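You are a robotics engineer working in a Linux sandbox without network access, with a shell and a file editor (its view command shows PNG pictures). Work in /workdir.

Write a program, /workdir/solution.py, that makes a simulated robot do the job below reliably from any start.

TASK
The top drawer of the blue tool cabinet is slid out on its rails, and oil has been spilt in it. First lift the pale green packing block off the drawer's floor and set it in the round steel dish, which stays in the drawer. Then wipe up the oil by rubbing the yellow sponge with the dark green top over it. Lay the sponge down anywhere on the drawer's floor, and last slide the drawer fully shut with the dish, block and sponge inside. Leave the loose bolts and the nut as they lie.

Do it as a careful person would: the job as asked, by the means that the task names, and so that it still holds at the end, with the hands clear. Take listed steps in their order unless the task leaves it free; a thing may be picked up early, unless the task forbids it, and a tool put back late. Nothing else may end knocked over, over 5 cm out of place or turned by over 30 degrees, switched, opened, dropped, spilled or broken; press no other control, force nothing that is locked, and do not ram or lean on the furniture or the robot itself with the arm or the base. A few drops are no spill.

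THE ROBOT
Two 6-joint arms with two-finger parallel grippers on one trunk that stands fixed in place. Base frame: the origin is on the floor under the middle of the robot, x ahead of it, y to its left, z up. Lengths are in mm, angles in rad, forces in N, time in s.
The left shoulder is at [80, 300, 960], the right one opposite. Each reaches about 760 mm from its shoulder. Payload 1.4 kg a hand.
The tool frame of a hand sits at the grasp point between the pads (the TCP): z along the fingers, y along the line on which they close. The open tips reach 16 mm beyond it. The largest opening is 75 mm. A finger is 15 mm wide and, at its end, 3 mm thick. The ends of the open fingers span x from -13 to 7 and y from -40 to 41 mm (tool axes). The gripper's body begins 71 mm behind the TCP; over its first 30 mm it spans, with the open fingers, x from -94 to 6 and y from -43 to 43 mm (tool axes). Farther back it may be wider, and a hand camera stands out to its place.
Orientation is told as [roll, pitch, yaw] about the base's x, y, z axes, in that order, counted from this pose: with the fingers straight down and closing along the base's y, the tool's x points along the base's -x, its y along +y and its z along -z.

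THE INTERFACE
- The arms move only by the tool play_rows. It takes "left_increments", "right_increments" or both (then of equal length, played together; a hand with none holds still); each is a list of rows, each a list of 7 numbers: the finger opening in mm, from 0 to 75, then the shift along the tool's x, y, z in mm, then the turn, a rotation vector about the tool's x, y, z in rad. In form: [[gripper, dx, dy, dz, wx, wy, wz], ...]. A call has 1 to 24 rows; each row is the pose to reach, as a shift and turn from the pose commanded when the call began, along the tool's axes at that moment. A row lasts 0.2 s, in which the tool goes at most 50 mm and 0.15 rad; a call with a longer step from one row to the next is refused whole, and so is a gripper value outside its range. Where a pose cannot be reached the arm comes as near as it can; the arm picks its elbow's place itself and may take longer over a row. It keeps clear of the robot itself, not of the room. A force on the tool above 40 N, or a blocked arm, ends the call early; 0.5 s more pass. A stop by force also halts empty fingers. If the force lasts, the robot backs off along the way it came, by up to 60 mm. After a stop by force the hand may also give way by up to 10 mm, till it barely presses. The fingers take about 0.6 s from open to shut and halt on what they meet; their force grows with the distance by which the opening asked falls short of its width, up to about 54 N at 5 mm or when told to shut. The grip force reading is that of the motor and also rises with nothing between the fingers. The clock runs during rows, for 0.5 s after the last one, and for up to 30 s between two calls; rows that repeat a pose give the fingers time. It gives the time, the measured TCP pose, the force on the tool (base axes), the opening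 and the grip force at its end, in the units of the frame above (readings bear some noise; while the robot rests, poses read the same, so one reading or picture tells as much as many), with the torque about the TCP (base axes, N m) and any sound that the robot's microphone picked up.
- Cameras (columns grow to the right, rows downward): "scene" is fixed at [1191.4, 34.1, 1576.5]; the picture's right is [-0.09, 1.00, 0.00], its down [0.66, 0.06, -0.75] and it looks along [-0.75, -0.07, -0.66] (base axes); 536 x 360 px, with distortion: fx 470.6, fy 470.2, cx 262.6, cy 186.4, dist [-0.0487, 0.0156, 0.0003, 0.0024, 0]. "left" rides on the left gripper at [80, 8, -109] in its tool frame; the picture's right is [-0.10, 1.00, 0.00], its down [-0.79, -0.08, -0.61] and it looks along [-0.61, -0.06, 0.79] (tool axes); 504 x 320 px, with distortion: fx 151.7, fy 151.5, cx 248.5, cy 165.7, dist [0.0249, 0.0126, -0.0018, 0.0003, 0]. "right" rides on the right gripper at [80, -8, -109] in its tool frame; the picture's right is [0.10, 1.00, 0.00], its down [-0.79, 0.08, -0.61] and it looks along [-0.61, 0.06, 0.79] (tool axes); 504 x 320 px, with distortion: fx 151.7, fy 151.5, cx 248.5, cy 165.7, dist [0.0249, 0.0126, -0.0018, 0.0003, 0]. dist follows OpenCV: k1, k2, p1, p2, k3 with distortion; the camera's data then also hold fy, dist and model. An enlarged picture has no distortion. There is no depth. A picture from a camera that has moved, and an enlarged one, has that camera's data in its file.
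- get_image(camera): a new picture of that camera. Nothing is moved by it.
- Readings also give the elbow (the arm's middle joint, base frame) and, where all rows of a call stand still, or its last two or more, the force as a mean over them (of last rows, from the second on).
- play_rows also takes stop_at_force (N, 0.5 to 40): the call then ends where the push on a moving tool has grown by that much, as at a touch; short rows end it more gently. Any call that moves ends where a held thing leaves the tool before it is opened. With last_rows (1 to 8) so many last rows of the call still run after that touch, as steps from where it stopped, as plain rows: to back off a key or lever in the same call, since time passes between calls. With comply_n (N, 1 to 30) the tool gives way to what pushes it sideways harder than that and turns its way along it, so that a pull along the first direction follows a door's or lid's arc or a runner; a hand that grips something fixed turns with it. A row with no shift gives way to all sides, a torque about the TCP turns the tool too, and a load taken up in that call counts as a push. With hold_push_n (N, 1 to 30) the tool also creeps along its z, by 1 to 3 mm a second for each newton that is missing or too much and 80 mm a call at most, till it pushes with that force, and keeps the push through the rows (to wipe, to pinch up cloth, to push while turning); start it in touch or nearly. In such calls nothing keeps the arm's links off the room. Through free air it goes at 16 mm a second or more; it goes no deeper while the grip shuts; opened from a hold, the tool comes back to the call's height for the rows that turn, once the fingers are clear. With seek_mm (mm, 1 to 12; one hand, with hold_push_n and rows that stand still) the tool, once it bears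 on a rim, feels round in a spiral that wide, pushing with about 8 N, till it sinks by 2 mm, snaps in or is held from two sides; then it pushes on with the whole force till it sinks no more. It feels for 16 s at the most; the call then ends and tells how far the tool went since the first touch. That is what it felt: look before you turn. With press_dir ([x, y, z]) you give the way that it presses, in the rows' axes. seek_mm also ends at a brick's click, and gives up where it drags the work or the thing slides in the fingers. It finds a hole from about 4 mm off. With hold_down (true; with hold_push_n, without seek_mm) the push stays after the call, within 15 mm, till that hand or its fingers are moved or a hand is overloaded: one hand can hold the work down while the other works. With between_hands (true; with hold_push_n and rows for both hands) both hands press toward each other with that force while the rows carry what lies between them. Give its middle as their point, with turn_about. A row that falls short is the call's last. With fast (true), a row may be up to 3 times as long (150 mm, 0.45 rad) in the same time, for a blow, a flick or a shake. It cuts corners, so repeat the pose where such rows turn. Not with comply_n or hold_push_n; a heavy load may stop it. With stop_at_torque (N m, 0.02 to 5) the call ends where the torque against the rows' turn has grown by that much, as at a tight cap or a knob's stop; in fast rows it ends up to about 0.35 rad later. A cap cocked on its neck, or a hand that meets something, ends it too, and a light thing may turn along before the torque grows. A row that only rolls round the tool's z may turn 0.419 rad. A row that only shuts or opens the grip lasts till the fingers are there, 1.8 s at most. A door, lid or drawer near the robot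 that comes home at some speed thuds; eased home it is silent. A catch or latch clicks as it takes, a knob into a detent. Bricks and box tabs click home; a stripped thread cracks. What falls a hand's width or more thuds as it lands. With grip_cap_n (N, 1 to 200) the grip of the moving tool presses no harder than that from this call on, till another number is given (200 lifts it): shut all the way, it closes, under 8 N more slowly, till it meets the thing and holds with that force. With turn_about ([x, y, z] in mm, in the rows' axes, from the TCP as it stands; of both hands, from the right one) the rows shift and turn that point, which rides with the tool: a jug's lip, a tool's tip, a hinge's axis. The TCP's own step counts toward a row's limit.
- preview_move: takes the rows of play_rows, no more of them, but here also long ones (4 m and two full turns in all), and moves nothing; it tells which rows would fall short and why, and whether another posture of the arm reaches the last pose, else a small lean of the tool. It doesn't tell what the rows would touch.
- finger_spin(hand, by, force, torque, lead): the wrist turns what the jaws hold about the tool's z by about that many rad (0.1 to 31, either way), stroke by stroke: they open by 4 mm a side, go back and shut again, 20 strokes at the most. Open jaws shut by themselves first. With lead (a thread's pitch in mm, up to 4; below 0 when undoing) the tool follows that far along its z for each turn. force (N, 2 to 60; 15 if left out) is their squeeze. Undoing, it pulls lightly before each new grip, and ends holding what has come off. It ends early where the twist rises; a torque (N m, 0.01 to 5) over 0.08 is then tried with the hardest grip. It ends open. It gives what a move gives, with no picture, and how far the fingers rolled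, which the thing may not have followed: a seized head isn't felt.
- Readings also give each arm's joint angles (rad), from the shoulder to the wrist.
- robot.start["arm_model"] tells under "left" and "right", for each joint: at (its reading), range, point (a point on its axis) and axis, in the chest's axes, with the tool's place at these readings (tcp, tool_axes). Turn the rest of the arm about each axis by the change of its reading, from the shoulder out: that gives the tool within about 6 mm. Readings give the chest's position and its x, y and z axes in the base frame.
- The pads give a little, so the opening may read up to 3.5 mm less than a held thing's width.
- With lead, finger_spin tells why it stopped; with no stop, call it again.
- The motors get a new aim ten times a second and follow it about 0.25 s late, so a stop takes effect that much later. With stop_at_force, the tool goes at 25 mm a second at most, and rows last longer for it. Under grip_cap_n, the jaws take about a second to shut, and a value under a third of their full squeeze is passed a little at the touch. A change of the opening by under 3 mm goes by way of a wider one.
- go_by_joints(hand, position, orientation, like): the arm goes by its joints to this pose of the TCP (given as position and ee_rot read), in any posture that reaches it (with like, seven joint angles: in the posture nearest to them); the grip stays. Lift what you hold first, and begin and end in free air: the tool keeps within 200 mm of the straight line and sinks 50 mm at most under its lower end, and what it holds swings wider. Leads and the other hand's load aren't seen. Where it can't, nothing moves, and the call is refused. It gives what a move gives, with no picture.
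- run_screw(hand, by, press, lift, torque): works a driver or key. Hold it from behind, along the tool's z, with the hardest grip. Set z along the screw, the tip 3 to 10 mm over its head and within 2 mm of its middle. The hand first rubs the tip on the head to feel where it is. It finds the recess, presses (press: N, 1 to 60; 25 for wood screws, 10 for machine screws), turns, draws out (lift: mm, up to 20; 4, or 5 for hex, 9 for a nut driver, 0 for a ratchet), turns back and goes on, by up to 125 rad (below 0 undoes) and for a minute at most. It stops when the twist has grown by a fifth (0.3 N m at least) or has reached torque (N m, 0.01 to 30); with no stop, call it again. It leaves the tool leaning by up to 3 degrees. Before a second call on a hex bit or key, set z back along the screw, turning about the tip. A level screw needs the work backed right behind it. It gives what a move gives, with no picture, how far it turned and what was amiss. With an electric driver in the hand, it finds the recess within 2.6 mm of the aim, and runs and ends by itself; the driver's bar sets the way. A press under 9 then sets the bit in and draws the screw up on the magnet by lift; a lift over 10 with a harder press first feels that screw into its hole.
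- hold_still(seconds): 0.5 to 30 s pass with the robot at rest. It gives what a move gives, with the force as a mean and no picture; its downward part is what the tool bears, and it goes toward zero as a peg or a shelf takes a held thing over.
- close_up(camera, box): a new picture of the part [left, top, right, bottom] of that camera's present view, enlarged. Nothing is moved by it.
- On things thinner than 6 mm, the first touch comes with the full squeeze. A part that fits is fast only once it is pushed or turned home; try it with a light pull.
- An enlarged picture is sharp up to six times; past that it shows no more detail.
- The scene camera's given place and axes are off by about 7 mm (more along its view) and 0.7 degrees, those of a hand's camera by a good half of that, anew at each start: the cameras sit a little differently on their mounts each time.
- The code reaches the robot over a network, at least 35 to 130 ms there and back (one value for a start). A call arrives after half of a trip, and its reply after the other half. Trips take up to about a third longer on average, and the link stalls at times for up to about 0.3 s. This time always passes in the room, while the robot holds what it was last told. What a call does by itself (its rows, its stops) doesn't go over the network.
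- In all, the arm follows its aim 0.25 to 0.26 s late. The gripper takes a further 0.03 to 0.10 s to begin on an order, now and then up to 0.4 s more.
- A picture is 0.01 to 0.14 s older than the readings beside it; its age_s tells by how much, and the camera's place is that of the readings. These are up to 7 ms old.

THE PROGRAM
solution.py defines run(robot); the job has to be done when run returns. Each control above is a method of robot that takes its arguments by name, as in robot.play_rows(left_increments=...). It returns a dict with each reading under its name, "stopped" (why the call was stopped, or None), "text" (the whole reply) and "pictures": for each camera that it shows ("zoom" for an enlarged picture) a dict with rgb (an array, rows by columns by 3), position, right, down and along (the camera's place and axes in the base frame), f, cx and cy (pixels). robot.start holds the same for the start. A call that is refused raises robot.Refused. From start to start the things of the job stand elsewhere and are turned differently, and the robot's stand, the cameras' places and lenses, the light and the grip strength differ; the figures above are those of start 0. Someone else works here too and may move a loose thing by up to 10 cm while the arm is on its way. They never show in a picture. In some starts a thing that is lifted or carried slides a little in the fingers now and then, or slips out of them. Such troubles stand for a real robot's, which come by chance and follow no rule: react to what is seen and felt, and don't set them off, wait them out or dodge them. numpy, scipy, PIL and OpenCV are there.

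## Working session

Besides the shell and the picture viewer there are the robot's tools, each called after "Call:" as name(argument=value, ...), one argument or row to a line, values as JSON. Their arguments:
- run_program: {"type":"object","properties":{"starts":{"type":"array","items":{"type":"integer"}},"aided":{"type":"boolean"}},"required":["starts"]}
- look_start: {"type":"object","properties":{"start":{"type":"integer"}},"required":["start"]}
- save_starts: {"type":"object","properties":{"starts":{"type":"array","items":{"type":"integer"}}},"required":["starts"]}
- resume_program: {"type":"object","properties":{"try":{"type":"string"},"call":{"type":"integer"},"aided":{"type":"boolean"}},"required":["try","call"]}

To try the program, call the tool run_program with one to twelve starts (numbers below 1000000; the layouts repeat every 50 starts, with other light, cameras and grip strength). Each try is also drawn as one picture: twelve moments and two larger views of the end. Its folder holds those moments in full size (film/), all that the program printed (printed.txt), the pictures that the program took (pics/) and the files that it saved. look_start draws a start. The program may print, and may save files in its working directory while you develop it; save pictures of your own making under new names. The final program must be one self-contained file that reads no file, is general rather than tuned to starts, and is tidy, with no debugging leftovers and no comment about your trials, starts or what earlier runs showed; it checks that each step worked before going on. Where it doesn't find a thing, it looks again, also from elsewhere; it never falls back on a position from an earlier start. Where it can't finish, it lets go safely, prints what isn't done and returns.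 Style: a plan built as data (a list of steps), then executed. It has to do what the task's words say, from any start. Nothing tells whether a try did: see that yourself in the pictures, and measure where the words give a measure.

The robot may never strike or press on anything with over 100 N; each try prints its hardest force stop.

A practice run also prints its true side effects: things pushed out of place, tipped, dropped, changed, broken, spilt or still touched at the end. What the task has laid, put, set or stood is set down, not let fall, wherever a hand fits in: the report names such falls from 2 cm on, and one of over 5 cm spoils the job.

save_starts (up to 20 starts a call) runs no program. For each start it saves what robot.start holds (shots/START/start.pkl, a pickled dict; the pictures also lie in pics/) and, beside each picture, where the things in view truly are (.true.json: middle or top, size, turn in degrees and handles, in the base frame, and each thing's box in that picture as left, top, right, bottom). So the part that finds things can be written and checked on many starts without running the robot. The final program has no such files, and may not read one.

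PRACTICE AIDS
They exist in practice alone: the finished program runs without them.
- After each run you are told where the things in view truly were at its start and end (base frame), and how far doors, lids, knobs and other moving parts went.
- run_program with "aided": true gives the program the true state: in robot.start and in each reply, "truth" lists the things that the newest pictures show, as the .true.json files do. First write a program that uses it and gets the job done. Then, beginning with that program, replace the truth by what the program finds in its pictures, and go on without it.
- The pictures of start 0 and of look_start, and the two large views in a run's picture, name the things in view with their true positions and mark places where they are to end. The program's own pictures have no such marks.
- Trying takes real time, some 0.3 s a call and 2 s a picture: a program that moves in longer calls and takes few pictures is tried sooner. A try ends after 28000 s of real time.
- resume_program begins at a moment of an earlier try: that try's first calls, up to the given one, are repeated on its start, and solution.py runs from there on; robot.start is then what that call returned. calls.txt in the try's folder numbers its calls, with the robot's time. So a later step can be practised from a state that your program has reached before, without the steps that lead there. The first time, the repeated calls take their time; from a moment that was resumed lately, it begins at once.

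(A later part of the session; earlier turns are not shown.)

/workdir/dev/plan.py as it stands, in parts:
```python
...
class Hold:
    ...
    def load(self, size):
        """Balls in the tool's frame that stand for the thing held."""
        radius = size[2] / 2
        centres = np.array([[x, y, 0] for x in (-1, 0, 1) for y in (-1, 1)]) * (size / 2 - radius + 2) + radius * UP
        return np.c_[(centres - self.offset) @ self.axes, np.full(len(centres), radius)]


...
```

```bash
        lanes, rot = self.hold.at(wipe_spots(self.site), axes)
        stroke = np.r_[np.linspace(0, 1, 7), np.linspace(1, 0, 7)[1:-1]][:, None]
        for _ in range(2):
            hand.go(obstacles, lanes[0, 0] + 14 * UP, rot, margin=12)
            hand.line(lanes[0, 0] + 3 * UP, rot, step=5)
            hand.touch_down()
            for start, end in lanes:
                path = np.tile(start + stroke * (end - start), (2, 1))
                hand.play(np.c_[path[:, :2], np.full(len(path), hand.pos[2])], rot, push=5)
            hand.line(hand.pos + 20 * UP, step=6)
        self.wiped = True

    def put_sponge_aside(self):
        spill, eye = self.site.spill, self.site.view.position
        middle = spill.mean(0)
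        reach = np.linalg.norm(spill - middle, axis=1).max()
        shadow = (middle - eye) * SIZES["sponge"][2] / (eye - middle)[2] * [1, 1, 0]

        def clear_of_spill(centres, axes, _):
            beyond = [np.abs(apply(np.swapaxes(axes, 1, 2), middle - centres - k * shadow)) - SIZES["sponge"] / 2 for k in (0, 1)]
            return 0.5 * np.minimum(np.linalg.norm(np.maximum(beyond, 0), axis=-1).min(0) - reach - 15, 0)

        self.lay_sponge(clear_of_spill)

    def oil_gone(self):
        site = self.site
        site.locate("sponge")
        if site.spill is None:
            site.find_spill()
        site.oil = site.spill
        return self.wiped

    def push_drawer(self):
        drawer, out = self.site.drawer, self.site.drawer.axes[:, 0]
        hand, pos, rot, ease = plan_push(self.hands, self.site)
        if ease < SAFE:
            raise Setback("no hand can follow the drawer in")
        hand.opening = 0.0
        hand.go(self.site.obstacles(), pos + 45 * out, rot, within=3)
        home = pos - (TRAVEL - drawer.slid) * out
        hand.line(pos - 15 * out, rot, step=5)
        while (hand.pos - home) @ out > 70:
            hand.line(home + max((hand.pos - home) @ out - 120, 55) * out, rot, step=9)
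        for _ in range(14):
            before = (hand.pos - home) @ out
            hand.line(home + (before - 10) * out, rot, step=3)
            self.pushed_home = before - (hand.pos - home) @ out < 4 and before < 25
            if self.pushed_home:
                break
        hand.line(hand.pos + 60 * out, rot)

    def drawer_shut(self):
        return self.pushed_home and self.site.drawer.slid > TRAVEL - 25


Step = collections.namedtuple("Step", "aim actions done tries")

PLAN = [
    Step("find the open drawer", [Job.get_ready], Job.is_ready, 3),
    Step("set the packing block in the dish", [Job.pick_block, Job.place_block], Job.block_in_dish, 6),
    Step("wipe up the oil and lay the sponge down", [Job.pick_sponge, Job.wipe, Job.put_sponge_aside], Job.oil_gone, 6),
    Step("slide the drawer shut", [Job.push_drawer], Job.drawer_shut, 3),
]


def carry_out(job, step, troubles):
    """Work at a step until a look shows it done; the hands are empty and clear at each look."""
    for tries_left in range(step.tries, -1, -1):
        try:
            job.stand_back()
            if step.done(job):
                return True
            for action in step.actions if tries_left else []:
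                action(job)
        except troubles as trouble:
            print(f"Trying to {step.aim}: {trouble}")
    return False


def run(robot):
    job = Job(robot)
    for index, step in enumerate(PLAN):
        if not carry_out(job, step, (Setback, robot.Refused)):
            print("Not done: " + "; ".join(left.aim for left in PLAN[index:]))
            return
    print("The job is done.")
E
sed -i '1s/.*/import collections\nimport copy\nimport itertools/' kin.py
cat > trace.py <<'E'


import pickle, time, traceback
_log = open('log.txt', 'w'); _views = []; _G = {}
def L(*a): print(f"[{_G.get('t',0):.0f}]", *a, file=_log, flush=True)
def R(x, n=0): return np.round(np.asarray(x, float), n).tolist() if n else np.round(np.asarray(x, float)).astype(int).tolist()
def loc(p):
    d = _G['job'].site.drawer
    return R(d.local(p) - [0, 0, FLOOR]) if d is not None else R(p)
def wrap(owner, name, after):
    f = getattr(owner, name) if not isinstance(owner, dict) else owner[name]
    def g(*a, **k):
        t = time.process_time(); r = f(*a, **k); after(r, time.process_time() - t, *a, **k); return r
    owner.__setitem__(name, g) if isinstance(owner, dict) else setattr(owner, name, g)
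def ang(rot):
    z = rot[:, 2]; return f"tilt {np.degrees(np.arccos(-z[2])):.0f} roll {np.degrees(np.arcsin(rot[2,1])):.0f}"
wrap(Job, '__init__', lambda r, t, s, *a: _G.update(job=s))
_play = Hand.play
def _p(s, P, Rr=None, push=None, **k):
    P = np.atleast_2d(P); err = None
    try: _play(s, P, Rr, push, **k)
    except Setback as e: err = e
    snd = [l for l in s.text.split('\n') if 'heard' in l]
    L('   play', s.side[0], len(P), 'push' if push else '', k or '', loc(s.pos), 'err', R((s.pos - P[-1]) @ (_G['job'].site.drawer.axes if _G['job'].site.drawer else np.eye(3))), 'w', s.width, 'F', R(s.force), *snd, err or '')
    if err: raise err
Hand.play = _p
wrap(Hand, 'note', lambda r, t, s, rep: _G.update(t=rep.get('t', 0)))
wrap(Hand, 'register', lambda r, t, s, c: L(' register', s.side, R(c, 1), R(s.shift, 1)))
wrap(Hand, 'calibrate', lambda r, t, s, o: L(' mount', s.side, R(s.mount, 1)))
def _keep(v, tag, **k):
    j = _G['job']; _views.append(dict(tag=tag, t=_G['t'], rgb=v.rgb, f=v.f, centre=v.centre, axes=v.axes, position=v.position, covered=v.covered.copy(), corr=j.site.correction,
        drawer=j.site.drawer and (*j.site.drawer.origin[:2], j.site.drawer.heading, j.site.drawer.slid), dish=j.site.dish, spill=j.site.spill, things={n: (t.centre, t.axes) for n, t in j.site.things.items()}, **k)); L(' view', len(_views) - 1, tag)
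wrap(Hand, 'view', lambda v, t, s: _keep(v, s.side, pos=s.pos, rot=s.rot, width=s.width))
wrap(Site, 'scene_view', lambda v, t, s: _keep(v, 'scene'))
G = globals()
def _yaw(a): return round((np.degrees(np.arctan2(a[1, 0], a[0, 0]) - _G['job'].site.drawer.heading) + 90) % 180 - 90)
wrap(G, 'find_thing', lambda r, t, v, d, n, *a, **k: L(' find', n, r and (loc(r.centre), _yaw(r.axes), R(np.degrees(r.lean[:2])), round(r.rise, 1), round(r.shown, 2))))
wrap(G, 'find_dish', lambda r, t, *a, **k: L(' find dish', None if r is None else loc(r)))
wrap(G, 'find_slide', lambda r, t, *a: L(' slid', r))
for _n in ('plan_block_hold', 'plan_sponge_hold', 'plan_pinch'):
    wrap(G, _n, lambda r, t, *a, _n=_n, **k: L(_n, f'{t:.1f}s', r[0].side, R(r[1].offset), ang(r[1].axes), 'skew', round(np.degrees(np.arcsin(abs(r[1].axes[0, 1])))), r[1].opening, 'ease', round(r[2], 1)))
for _n in ('plan_block_place', 'plan_lay', 'plan_push', 'plan_survey'):
    wrap(G, _n, lambda r, t, *a, _n=_n, **k: L(_n, f'{t:.1f}s', loc(r[-3]), ang(r[-2]), 'ease', round(r[-1], 1)))
wrap(G, 'plan_wipe', lambda r, t, *a: L('plan_wipe', _yaw(r[0]), 'ease', round(r[1], 1)))
wrap(Site, 'find_spill', lambda r, t, s: L(' spill', R(s.drawer.local(s.spill).min(0)[:2]), R(s.drawer.local(s.spill).max(0)[:2]), [loc(np.r_[p[:2], FLOOR])[:2] + [round(p[2])] for p in s.parts]))
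_run, _print = run, print
def print(*a, **k):
    _print(*a, **k)
    if 'file' not in k: L('PRINT', *a)
def run(robot):
    try: _run(robot)
    finally: pickle.dump(_views, open('views.pkl', 'wb'))
E
cat > build.sh <<'E'
cd /workdir/dev; cat kin.py geo.py see.py arm.py plan.py job.py $@ > ../solution.py; python -m py_compile ../solution.py && rm -rf ../__pycache__; wc -l ../solution.py
E
sh build.sh trace.py
```

```text
1255 ../solution.py
```

Call:
run_program(
  starts=[15],
)

```text
start 15: the program ran to its end; ended at 474 s after 250 calls; force stops 0; side effects: none; picture: runs/017_start15/film.png
truly, at the start (base frame, mm): packing block middle [445.0, -57.0, 803.0], turned 145.0 degrees; steel parts dish middle [376.0, 115.0, 816.0], turned 148.0 degrees; sponge middle [623.0, -153.0, 811.0]; top tool cabinet drawer inside top [577.0, -3.0, 795.0], turned -45.0 degrees; top tool cabinet drawer middle [506.0, -74.0, 838.0], slid to 375.0 (shut 0.0, open 375.0); index card middle [658.0, 304.0, 961.0], turned -45.0 degrees; rubber stamp middle [707.0, 467.0, 997.0], turned -45.0 degrees
truly, at the end (base frame, mm): packing block middle [376.0, 111.0, 817.0], turned 150.0 degrees; steel parts dish middle [376.0, 115.0, 816.0], turned 148.0 degrees; sponge middle [558.0, -39.0, 811.0]; top tool cabinet drawer inside top [577.0, -3.0, 795.0], turned -45.0 degrees; top tool cabinet drawer middle [506.0, -74.0, 838.0], slid to 375.0 (shut 0.0, open 375.0); index card middle [658.0, 304.0, 961.0], turned -45.0 degrees; bolt middle [568.0, 114.0, 803.0], turned -41.0 degrees; rubber stamp middle [707.0, 467.0, 997.0], turned -45.0 degrees
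truly, parts that move: top tool cabinet drawer slides from 0 (shut) to 375 (open) mm: 375 at the start, 374.8 to 375 on the way, 375 at the end; second tool cabinet drawer slides from 0 (shut) to 375 (open) mm: 0 at the start, 0 to 0 on the way, 0 at the end; third tool cabinet drawer slides from 0 (shut) to 375 (open) mm: 0 at the start, 0 to 0 on the way, 0 at the end
Trying to set the packing block in the dish: the left arm stopped: stopped in row 6 (left hand): the held thing left the tool; the commanded pose is now the measured one
Trying to set the packing block in the dish: the block is no longer where it was
Trying to wipe up the oil and lay the sponge down: row 1 steps farther than a row can; nothing moved
Trying to wipe up the oil and lay the sponge down: row 1 steps farther than a row can; nothing moved
Trying to wipe up the oil and lay the sponge down: row 1 steps farther than a row can; nothing moved
Trying to wipe up the oil and lay the sponge down: row 1 steps farther than a row can; nothing moved
Trying to wipe up the oil and lay the sponge down: row 1 steps farther than a row can; nothing moved
Trying to wipe up the oil and lay the sponge down: row 1 steps farther than a row can; nothing moved
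Not done: wipe up the oil and lay the sponge down; slide the drawer shut
```

```bash
cd /workdir/runs/017_start15; ls; ls pics | head -5; head -120 log.txt | cut -c1-170
```

```text
calls.txt
film
film.png
log.txt
pics
printed.txt
solution.py
views.pkl
000_left.json
000_left.png
000_right.json
000_right.png
000_scene.json
[0]  view 0 scene
[3]    play l 6   [-3, -407, 140] err [2, -2, -5] w 75.0 F [0, 0, -4] 
[5]    play l 7   [-31, -475, 240] err [-1, 1, 4] w 75.0 F [0, 0, 1] 
[8]    play l 12   [-178, -403, 430] err [-1, -1, -1] w 0.0 F [0, 0, 0] 
[8]  view 1 left
[11]    play l 12   [-35, -474, 238] err [-5, 2, 2] w 75.0 F [-3, 1, -3] 
[11]  mount left [0.7, 0.6, 0.6]
[13]    play r 6   [410, 25, 140] err [1, -2, -4] w 75.0 F [-2, 0, -3] 
[15]    play r 7   [478, 52, 240] err [0, 0, 5] w 75.0 F [1, 1, 0] 
[18]    play r 12   [400, 197, 429] err [3, 0, -1] w 0.0 F [2, 0, 3] 
[18]  view 2 right
[21]    play r 12   [476, 55, 234] err [-2, 3, -1] w 75.0 F [-2, 0, -1] 
[21]  mount right [2.8, 0.7, 2.1]
[21]  view 3 scene
[21]  view 4 scene
[21]  slid 0.0
[21]  find dish [59, -226, 0]
[21]  find block ([133, -55, 0], -80, [0, 0], np.float64(-0.0), np.float64(1.0))
[21]  find sponge ([76, 137, 0], -82, [0, 0], np.float64(-0.0), np.float64(1.0))
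[21]  view 5 scene
[21]  slid 0.0
[21]  find dish [59, -226, 0]
[21]  find block ([133, -55, 0], -79, [0, 0], np.float64(-0.0), np.float64(1.0))
[21]  find sponge ([76, 137, 0], -81, [0, 0], np.float64(-0.0), np.float64(1.0))
[21] plan_block_hold 1.5s left [-6, 1, 22] tilt 13 roll -7 skew 1 56.0 ease 15.0
[30]    play l 23   [112, -74, 74] err [5, -4, 1] w 56.0 F [-11, 8, -2] 
[31]    play l 1   [109, -69, 71] err [2, 1, -1] w 56.0 F [-8, 5, -1] 
[31]  view 6 left
[31]  find block ([142, -57, 0], -81, [3, 1], np.float64(-1.4), np.float64(0.96))
[31]  register left [-7.8, -5.1, 1.4] [-7.8, -5.1, 1.4]
[33]    play l 5   [131, -62, 57] err [-1, -1, -1] w 56.0 F [5, -2, 0] 
[33]    play l 1   [134, -64, 38] err [1, -3, -7] w 56.0 F [-2, 3, -1] 
[34]    play l 1   [133, -60, 43] err [0, 1, -2] w 56.0 F [-2, 2, -1] 
[34]  view 7 left
[34]  find block ([138, -49, 0], -81, [1, 0], np.float64(1.3), np.float64(1.0))
[34]  register left [0.5, -7.2, -1.3] [-7.4, -12.3, 0.1]
[35]    play l 1   [132, -55, 58] err [0, 6, 13] w 56.0 F [-9, 8, 0] 
[36]    play l 1   [133, -63, 40] err [0, -3, -5] w 56.0 F [5, -5, -2] 
[37]    play l 1   [133, -63, 44] err [0, -2, -1] w 56.0 F [-4, 5, 0] 
[37]    play l 1   [133, -62, 43] err [0, -1, -2] w 56.0 F [-8, 9, -1] 
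[37]  view 8 left
[37]  find block ([132, -53, 0], -81, [1, -1], np.float64(-1.5), np.float64(1.0))
[37]  register left [1.7, -0.9, 1.5] [-5.7, -13.2, 1.6]
[39]    play l 3   [132, -59, 32] err [-1, 2, 4] w 56.0 F [8, -7, 1] 
[41]    play l 7 push  [132, -59, 21] err [0, 0, -11] w 56.0 F [7, -6, 5] 
[43]    play l 7 push  [132, -59, 21] err [0, 0, 0] w 56.0 F [5, -4, 6] 
[43]  register left [-0.0, -0.0, -0.0] [-5.7, -13.2, 1.6]
[45]    play l 6  {'grip_cap_n': 30} [132, -58, 21] err [-1, 1, 0] w 36.2 F [-8, 6, 1] 
[47]    play l 6   [132, -61, 35] err [0, -3, -31] w 10.6 F [-2, 2, -1] the left arm stopped: stopped in row 6 (left hand): the held thing left the tool; the commanded po
[47] PRINT Trying to set the packing block in the dish: the left arm stopped: stopped in row 6 (left hand): the held thing left the tool; the commanded pose is now the me
[49]    play l 7 push  [132, -58, 33] err [0, 3, -2] w 0.0 F [6, -6, 4] 
[51]    play l 6  {'grip_cap_n': 200} [133, -57, 37] err [1, 1, 4] w 56.2 F [-4, 4, 0] 
[52]    play l 3   [133, -57, 49] err [1, 1, -9] w 56.2 F [-5, 5, -1] 
[59]    play l 25   [-41, -482, 233] err [0, 2, -1] w 56.2 F [2, 0, 3] 
[59]  view 9 scene
[59]  slid 0.0
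[59]  find dish [59, -226, 0]
[59]  find block ([109, -60, 0], -81, [0, 0], np.float64(-0.0), np.float64(1.0))
[59]  find sponge ([77, 137, 0], -82, [0, 0], np.float64(-0.0), np.float64(1.0))
[59] plan_block_hold 1.1s right [-7, 0, 19] tilt 4 roll 2 skew 1 56.0 ease 15.0
[66]    play r 22   [104, -57, 74] err [2, 1, 4] w 56.0 F [4, 1, 1] 
[66]    play r 1   [102, -59, 69] err [0, -1, 0] w 56.0 F [-11, -5, -1] 
[66]  view 10 right
[66]  find block ([158, -126, 0], -79, [-1, 2], np.float64(0.0), np.float64(1.0))
[66] PRINT Trying to set the packing block in the dish: the block is no longer where it was
[68]    play r 2   [99, -58, 79] err [-2, 0, -1] w 56.0 F [-7, -4, 0] 
[72]    play r 21   [477, 46, 237] err [-1, -5, 1] w 56.0 F [2, 1, 2] 
[72]  view 11 scene
[72]  slid 0.0
[72]  find dish [59, -226, 0]
[72]  find block ([145, -122, 0], -79, [0, 0], np.float64(-0.0), np.float64(1.0))
[72]  find sponge ([76, 137, 0], -81, [0, 0], np.float64(-0.0), np.float64(1.0))
[72] plan_block_hold 1.3s left [3, 2, 23] tilt 12 roll -12 skew 5 56.0 ease 14.9
[79]    play l 20   [128, -147, 96] err [-7, -2, 2] w 56.2 F [0, 1, 1] 
[80]    play l 1   [133, -145, 94] err [-1, 0, 0] w 56.2 F [-10, 8, -2] 
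[80]  view 12 left
[80]  find block ([152, -130, 0], -80, [0, 4], np.float64(-5.4), np.float64(1.0))
[80]  register left [-10.6, 0.8, 5.4] [-16.3, -12.4, 7.0]
[82]    play l 5   [144, -120, 61] err [2, -1, 2] w 56.2 F [3, 0, 1] 
[82]    play l 1   [143, -119, 46] err [1, 1, 0] w 56.2 F [3, -3, 1] 
[82]  view 13 left
[82]  find block ([144, -118, 0], -79, [-2, 5], np.float64(3.1), np.float64(1.0))
[82]  register left [4.2, -2.5, -3.1] [-12.1, -14.9, 4.0]
[83]    play l 1   [144, -118, 46] err [2, 1, 0] w 56.2 F [6, -5, 0] 
[84]    play l 1   [143, -120, 46] err [1, 0, -1] w 56.2 F [1, -1, 0] 
[84]  view 14 left
[84]  find block ([144, -122, 0], -79, [-3, 5], np.float64(0.4), np.float64(1.0))
[84]  register left [1.1, 0.8, -0.4] [-11.0, -14.0, 3.6]
[86]    play l 4   [144, -119, 32] err [2, 1, 2] w 56.2 F [5, -4, 1] 
[88]    play l 7 push  [144, -118, 20] err [0, 0, -12] w 56.2 F [5, -4, 5] 
[90]    play l 7 push  [144, -118, 20] err [0, 0, 0] w 56.0 F [6, -5, 6] 
[90]  register left [-0.0, -0.0, -2.9] [-11.0, -14.0, 0.7]
[92]    play l 6  {'grip_cap_n': 30} [143, -118, 22] err [-1, 0, 0] w 35.4 F [-1, 1, 5] 
[94]    play l 6   [141, -119, 56] err [-2, -1, -11] w 32.0 F [-13, 9, -2] 
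[94] plan_block_place 0.5s [59, -225, 30] tilt 8 roll -8 ease 15.0
[98]    play l 13   [61, -225, 80] err [2, 0, -6] w 32.0 F [5, -3, 0] 
[98]    play l 1   [59, -226, 85] err [0, -1, -1] w 32.0 F [2, -2, -1] 
[98]  view 15 left
[98]  find dish [59, -227, 0]
[100]    play l 1   [59, -226, 83] err [-1, 0, 1] w 32.0 F [7, -5, 0] 
[102]    play l 8   [58, -226, 45] err [-1, 1, 7] w 32.0 F [-6, 2, 1] 
[104]    play l 7 push  [58, -224, 41] err [0, 2, -4] w 31.0 F [1, -1, 5] 
[106]    play l 6  {'grip_cap_n': 200} [59, -224, 42] err [1, 0, 0] w 45.0 F [1, -1, 0] 
[108]    play l 6   [60, -228, 81] err [1, -4, -16] w 45.0 F [1, 0, -2] 
[111]    play l 15   [-46, -479, 240] err [0, 2, 5] w 45.0 F [1, -1, 0] 
[111]  view 16 scene
[111]  slid 0.0
[111]  find dish [59, -226, 0]
[111]  find block ([74, -236, 0], -75, [0, 0], np.float64(-0.0), np.float64(1.0))
[111]  find sponge ([77, 137, 0], -82, [0, 0], np.float64(-0.0), np.float64(1.0))
[111]  view 17 scene
[111]  slid 0.0
[111]  find dish [59, -226, 0]
[111]  find block ([74, -236, 0], -75, [0, 0], np.float64(-0.0), np.float64(1.0))
[111]  find sponge ([77, 137, 0], -81, [0, 0], np.float64(-0.0), np.float64(1.0))
[111]  spill [44, -44] [126, 54] []
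[111] plan_sponge_hold 2.8s right [-9, 0, 26] tilt 32 roll 3 skew 0 75.0 ease 15.0
[121]    play r 21   [88, 121, 93] err [1, 1, 0] w 75.0 F [-15, -7, -1] 
[121]  view 18 right
[121]  find sponge ([77, 137, 0], -81, [1, 0], np.float64(-2.9), np.float64(1.0))
```

View /workdir/runs/017_start15/film.png

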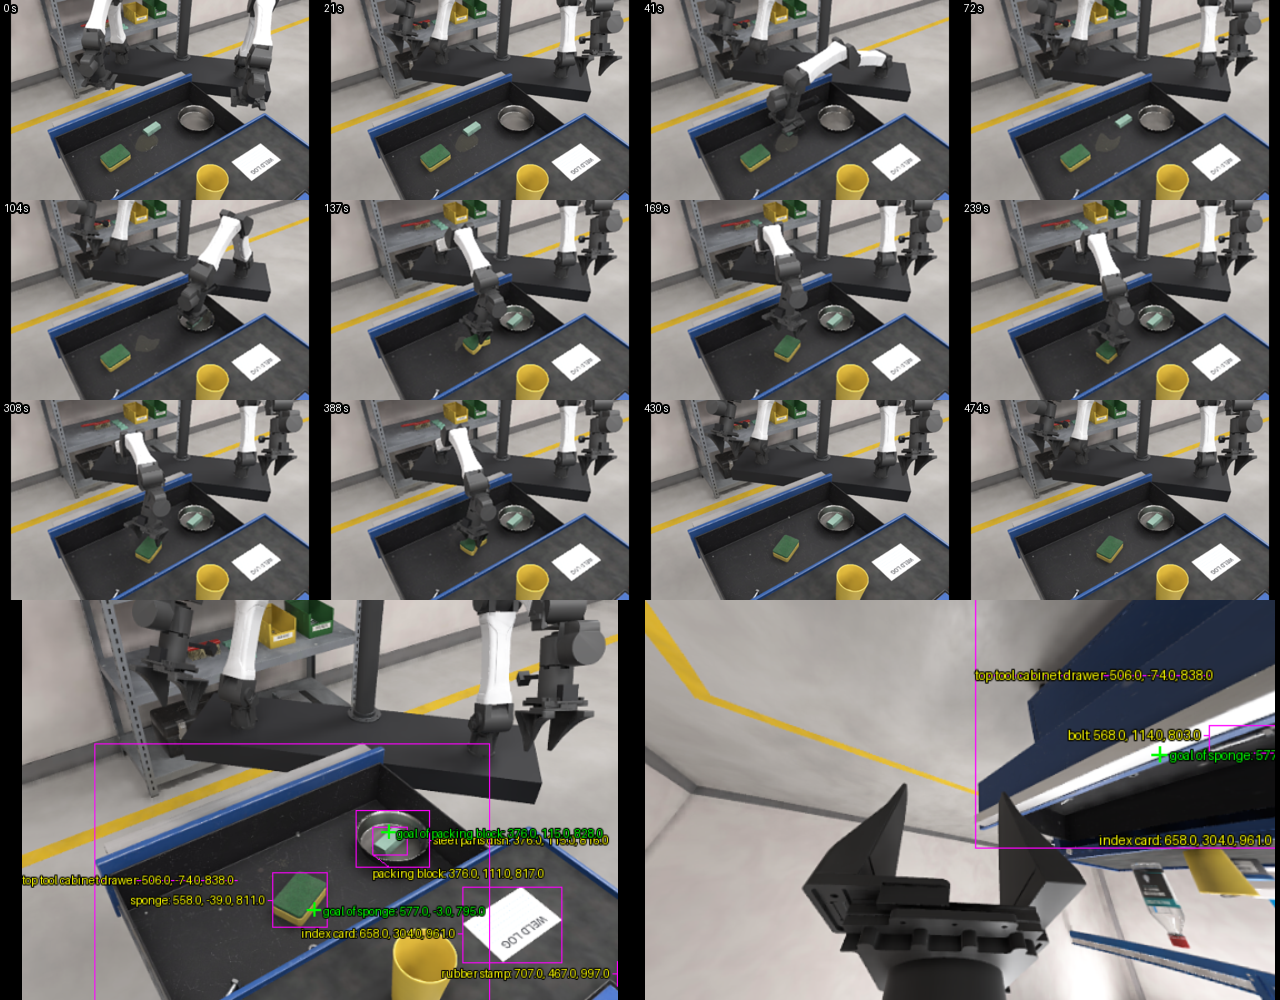

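```bash
cd /workdir/dev; sed -n 121,165p ../runs/017_start15/log.txt | cut -c1-150
cat > vv.py <<'E'
import pickle,sys,cv2,numpy as np,glob
ims=[]
for a in sys.argv[1:]:
    run,sel=a.split(':'); o=pickle.load(open(glob.glob(f'/workdir/runs/{run}/views.pkl')[0],'rb'))
    for i in ([int(i) for i in sel.split(',')] if sel else range(len(o))):
        e=o[i]; im=e['rgb'][:,:,::-1]
        if e['tag']!='scene': im=im[20:260,72:432]
        im=cv2.resize(im,(480,320)); cv2.putText(im,f"{run} {i} {e['tag']} t{e['t']:.0f}",(4,16),0,.5,(0,0,255),2); ims.append(im)
while len(ims)%3: ims.append(ims[0]*0)
cv2.imwrite('/workdir/dev/v.png',np.vstack([np.hstack(ims[i:i+3]) for i in range(0,len(ims),3)]))
E
python vv.py 017_start15:6,7,8,12,14,15,18,19,20
```

```text
[121]  register right [-0.7, 0.0, 2.9] [-0.7, 0.0, 2.9]
[122]    play r 3   [78, 128, 79] err [0, 0, 1] w 75.0 F [-11, -4, -1] 
[123]    play r 1   [78, 128, 62] err [-1, 0, -2] w 75.0 F [-8, -3, 0] 
[123]  view 19 right
[123]  find sponge ([78, 138, 0], -80, [1, 0], np.float64(3.0), np.float64(1.0))
[123]  register right [-0.1, -1.4, -3.0] [-0.7, -1.4, -0.1]
[126]    play r 8   [82, 127, 21] err [3, -2, -6] w 75.0 F [2, 2, 1] 
[126]    play r 1   [80, 127, 21] err [1, -1, -5] w 75.0 F [-3, -1, -1] 
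[127]    play r 1   [76, 129, 29] err [-2, 0, 2] w 75.0 F [8, 3, 0] 
[128]    play r 1   [78, 128, 26] err [0, 0, 0] w 75.0 F [8, 4, 0] 
[132]    play r 6  {'grip_cap_n': 10} [77, 129, 30] err [-1, 0, 4] w 40.6 F [-3, -1, -1] 
[133]    play r 4   [77, 130, 53] err [0, 1, 2] w 40.6 F [3, 1, -1] 
[133] plan_wipe -80 ease 14.7
[137]    play r 16   [63, -42, 33] err [1, 0, -7] w 40.6 F [6, 5, 0] 
[138]    play r 1   [65, -43, 36] err [4, -1, -4] w 40.6 F [-1, -2, -3] 
[139]    play r 1   [61, -42, 42] err [-1, 1, 1] w 40.6 F [4, 4, -1] 
[140]    play r 3   [59, -43, 39] err [-3, 0, 9] w 40.6 F [4, 3, 0] 
[142]    play r 7 push  [55, -43, 30] err [-4, 0, -9] w 40.6 F [2, 0, 3] 
[144]    play r 7 push  [53, -42, 27] err [-1, 1, -3] w 40.8 F [0, 1, 4] 
[149]    play r 24 push  [46, 1, 21] err [-16, 31, -6] w 41.0 F [11, 3, 6] 
[149] PRINT Trying to wipe up the oil and lay the sponge down: row 1 steps farther than a row can; nothing moved
[151]    play r 7 push  [47, -1, 21] err [0, -2, 0] w 41.0 F [8, -1, 6] 
[153]    play r 6  {'grip_cap_n': 200} [40, -6, 24] err [-7, -5, 2] w 74.7 F [6, 3, 6] 
[155]    play r 6   [60, -24, 47] err [21, -18, -32] w 74.9 F [-11, -8, -2] 
[160]    play r 23   [474, 52, 233] err [-4, 2, -2] w 74.9 F [3, 1, 4] 
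[160]  view 20 scene
[160]  slid 0.0
[160]  find dish [59, -226, 0]
[160]  find block ([74, -236, 0], -75, [0, 0], np.float64(-0.0), np.float64(1.0))
[160]  find sponge ([51, 16, 0], -64, [0, 0], np.float64(-0.0), np.float64(1.0))
[160] plan_sponge_hold 3.2s right [7, 0, 25] tilt 24 roll 1 skew 0 75.0 ease 15.0
[169]    play r 21   [66, 0, 96] err [3, -2, 5] w 74.9 F [7, 4, 2] 
[170]    play r 1   [63, 2, 90] err [0, -1, -1] w 74.9 F [-10, -7, -2] 
[170]  view 21 right
[170]  find sponge ([51, 15, 0], -62, [0, -1], np.float64(-0.8), np.float64(1.0))
[170]  register right [-1.2, 0.6, 0.8] [-2.0, -0.8, 0.8]
[171]    play r 3   [52, 9, 78] err [-2, -1, 2] w 74.9 F [0, -1, 1] 
[172]    play r 1   [57, 10, 47] err [3, -1, -16] w 74.9 F [11, 8, -1] 
[173]    play r 2   [53, 12, 70] err [-1, 1, 7] w 74.9 F [-2, -2, -2] 
[174]    play r 1   [52, 11, 72] err [-2, 1, 9] w 74.9 F [8, 4, 2] 
[175]    play r 1   [54, 10, 64] err [0, -1, 1] w 74.9 F [-11, -6, -1] 
[175]  view 22 right
[175]  find sponge ([52, 18, 0], -62, [0, 0], np.float64(1.9), np.float64(1.0))
[175]  register right [-0.0, -1.7, -1.9] [-2.0, -2.5, -1.2]
[177]    play r 9   [55, 9, 20] err [1, -1, -5] w 74.9 F [6, 4, 2] 
```

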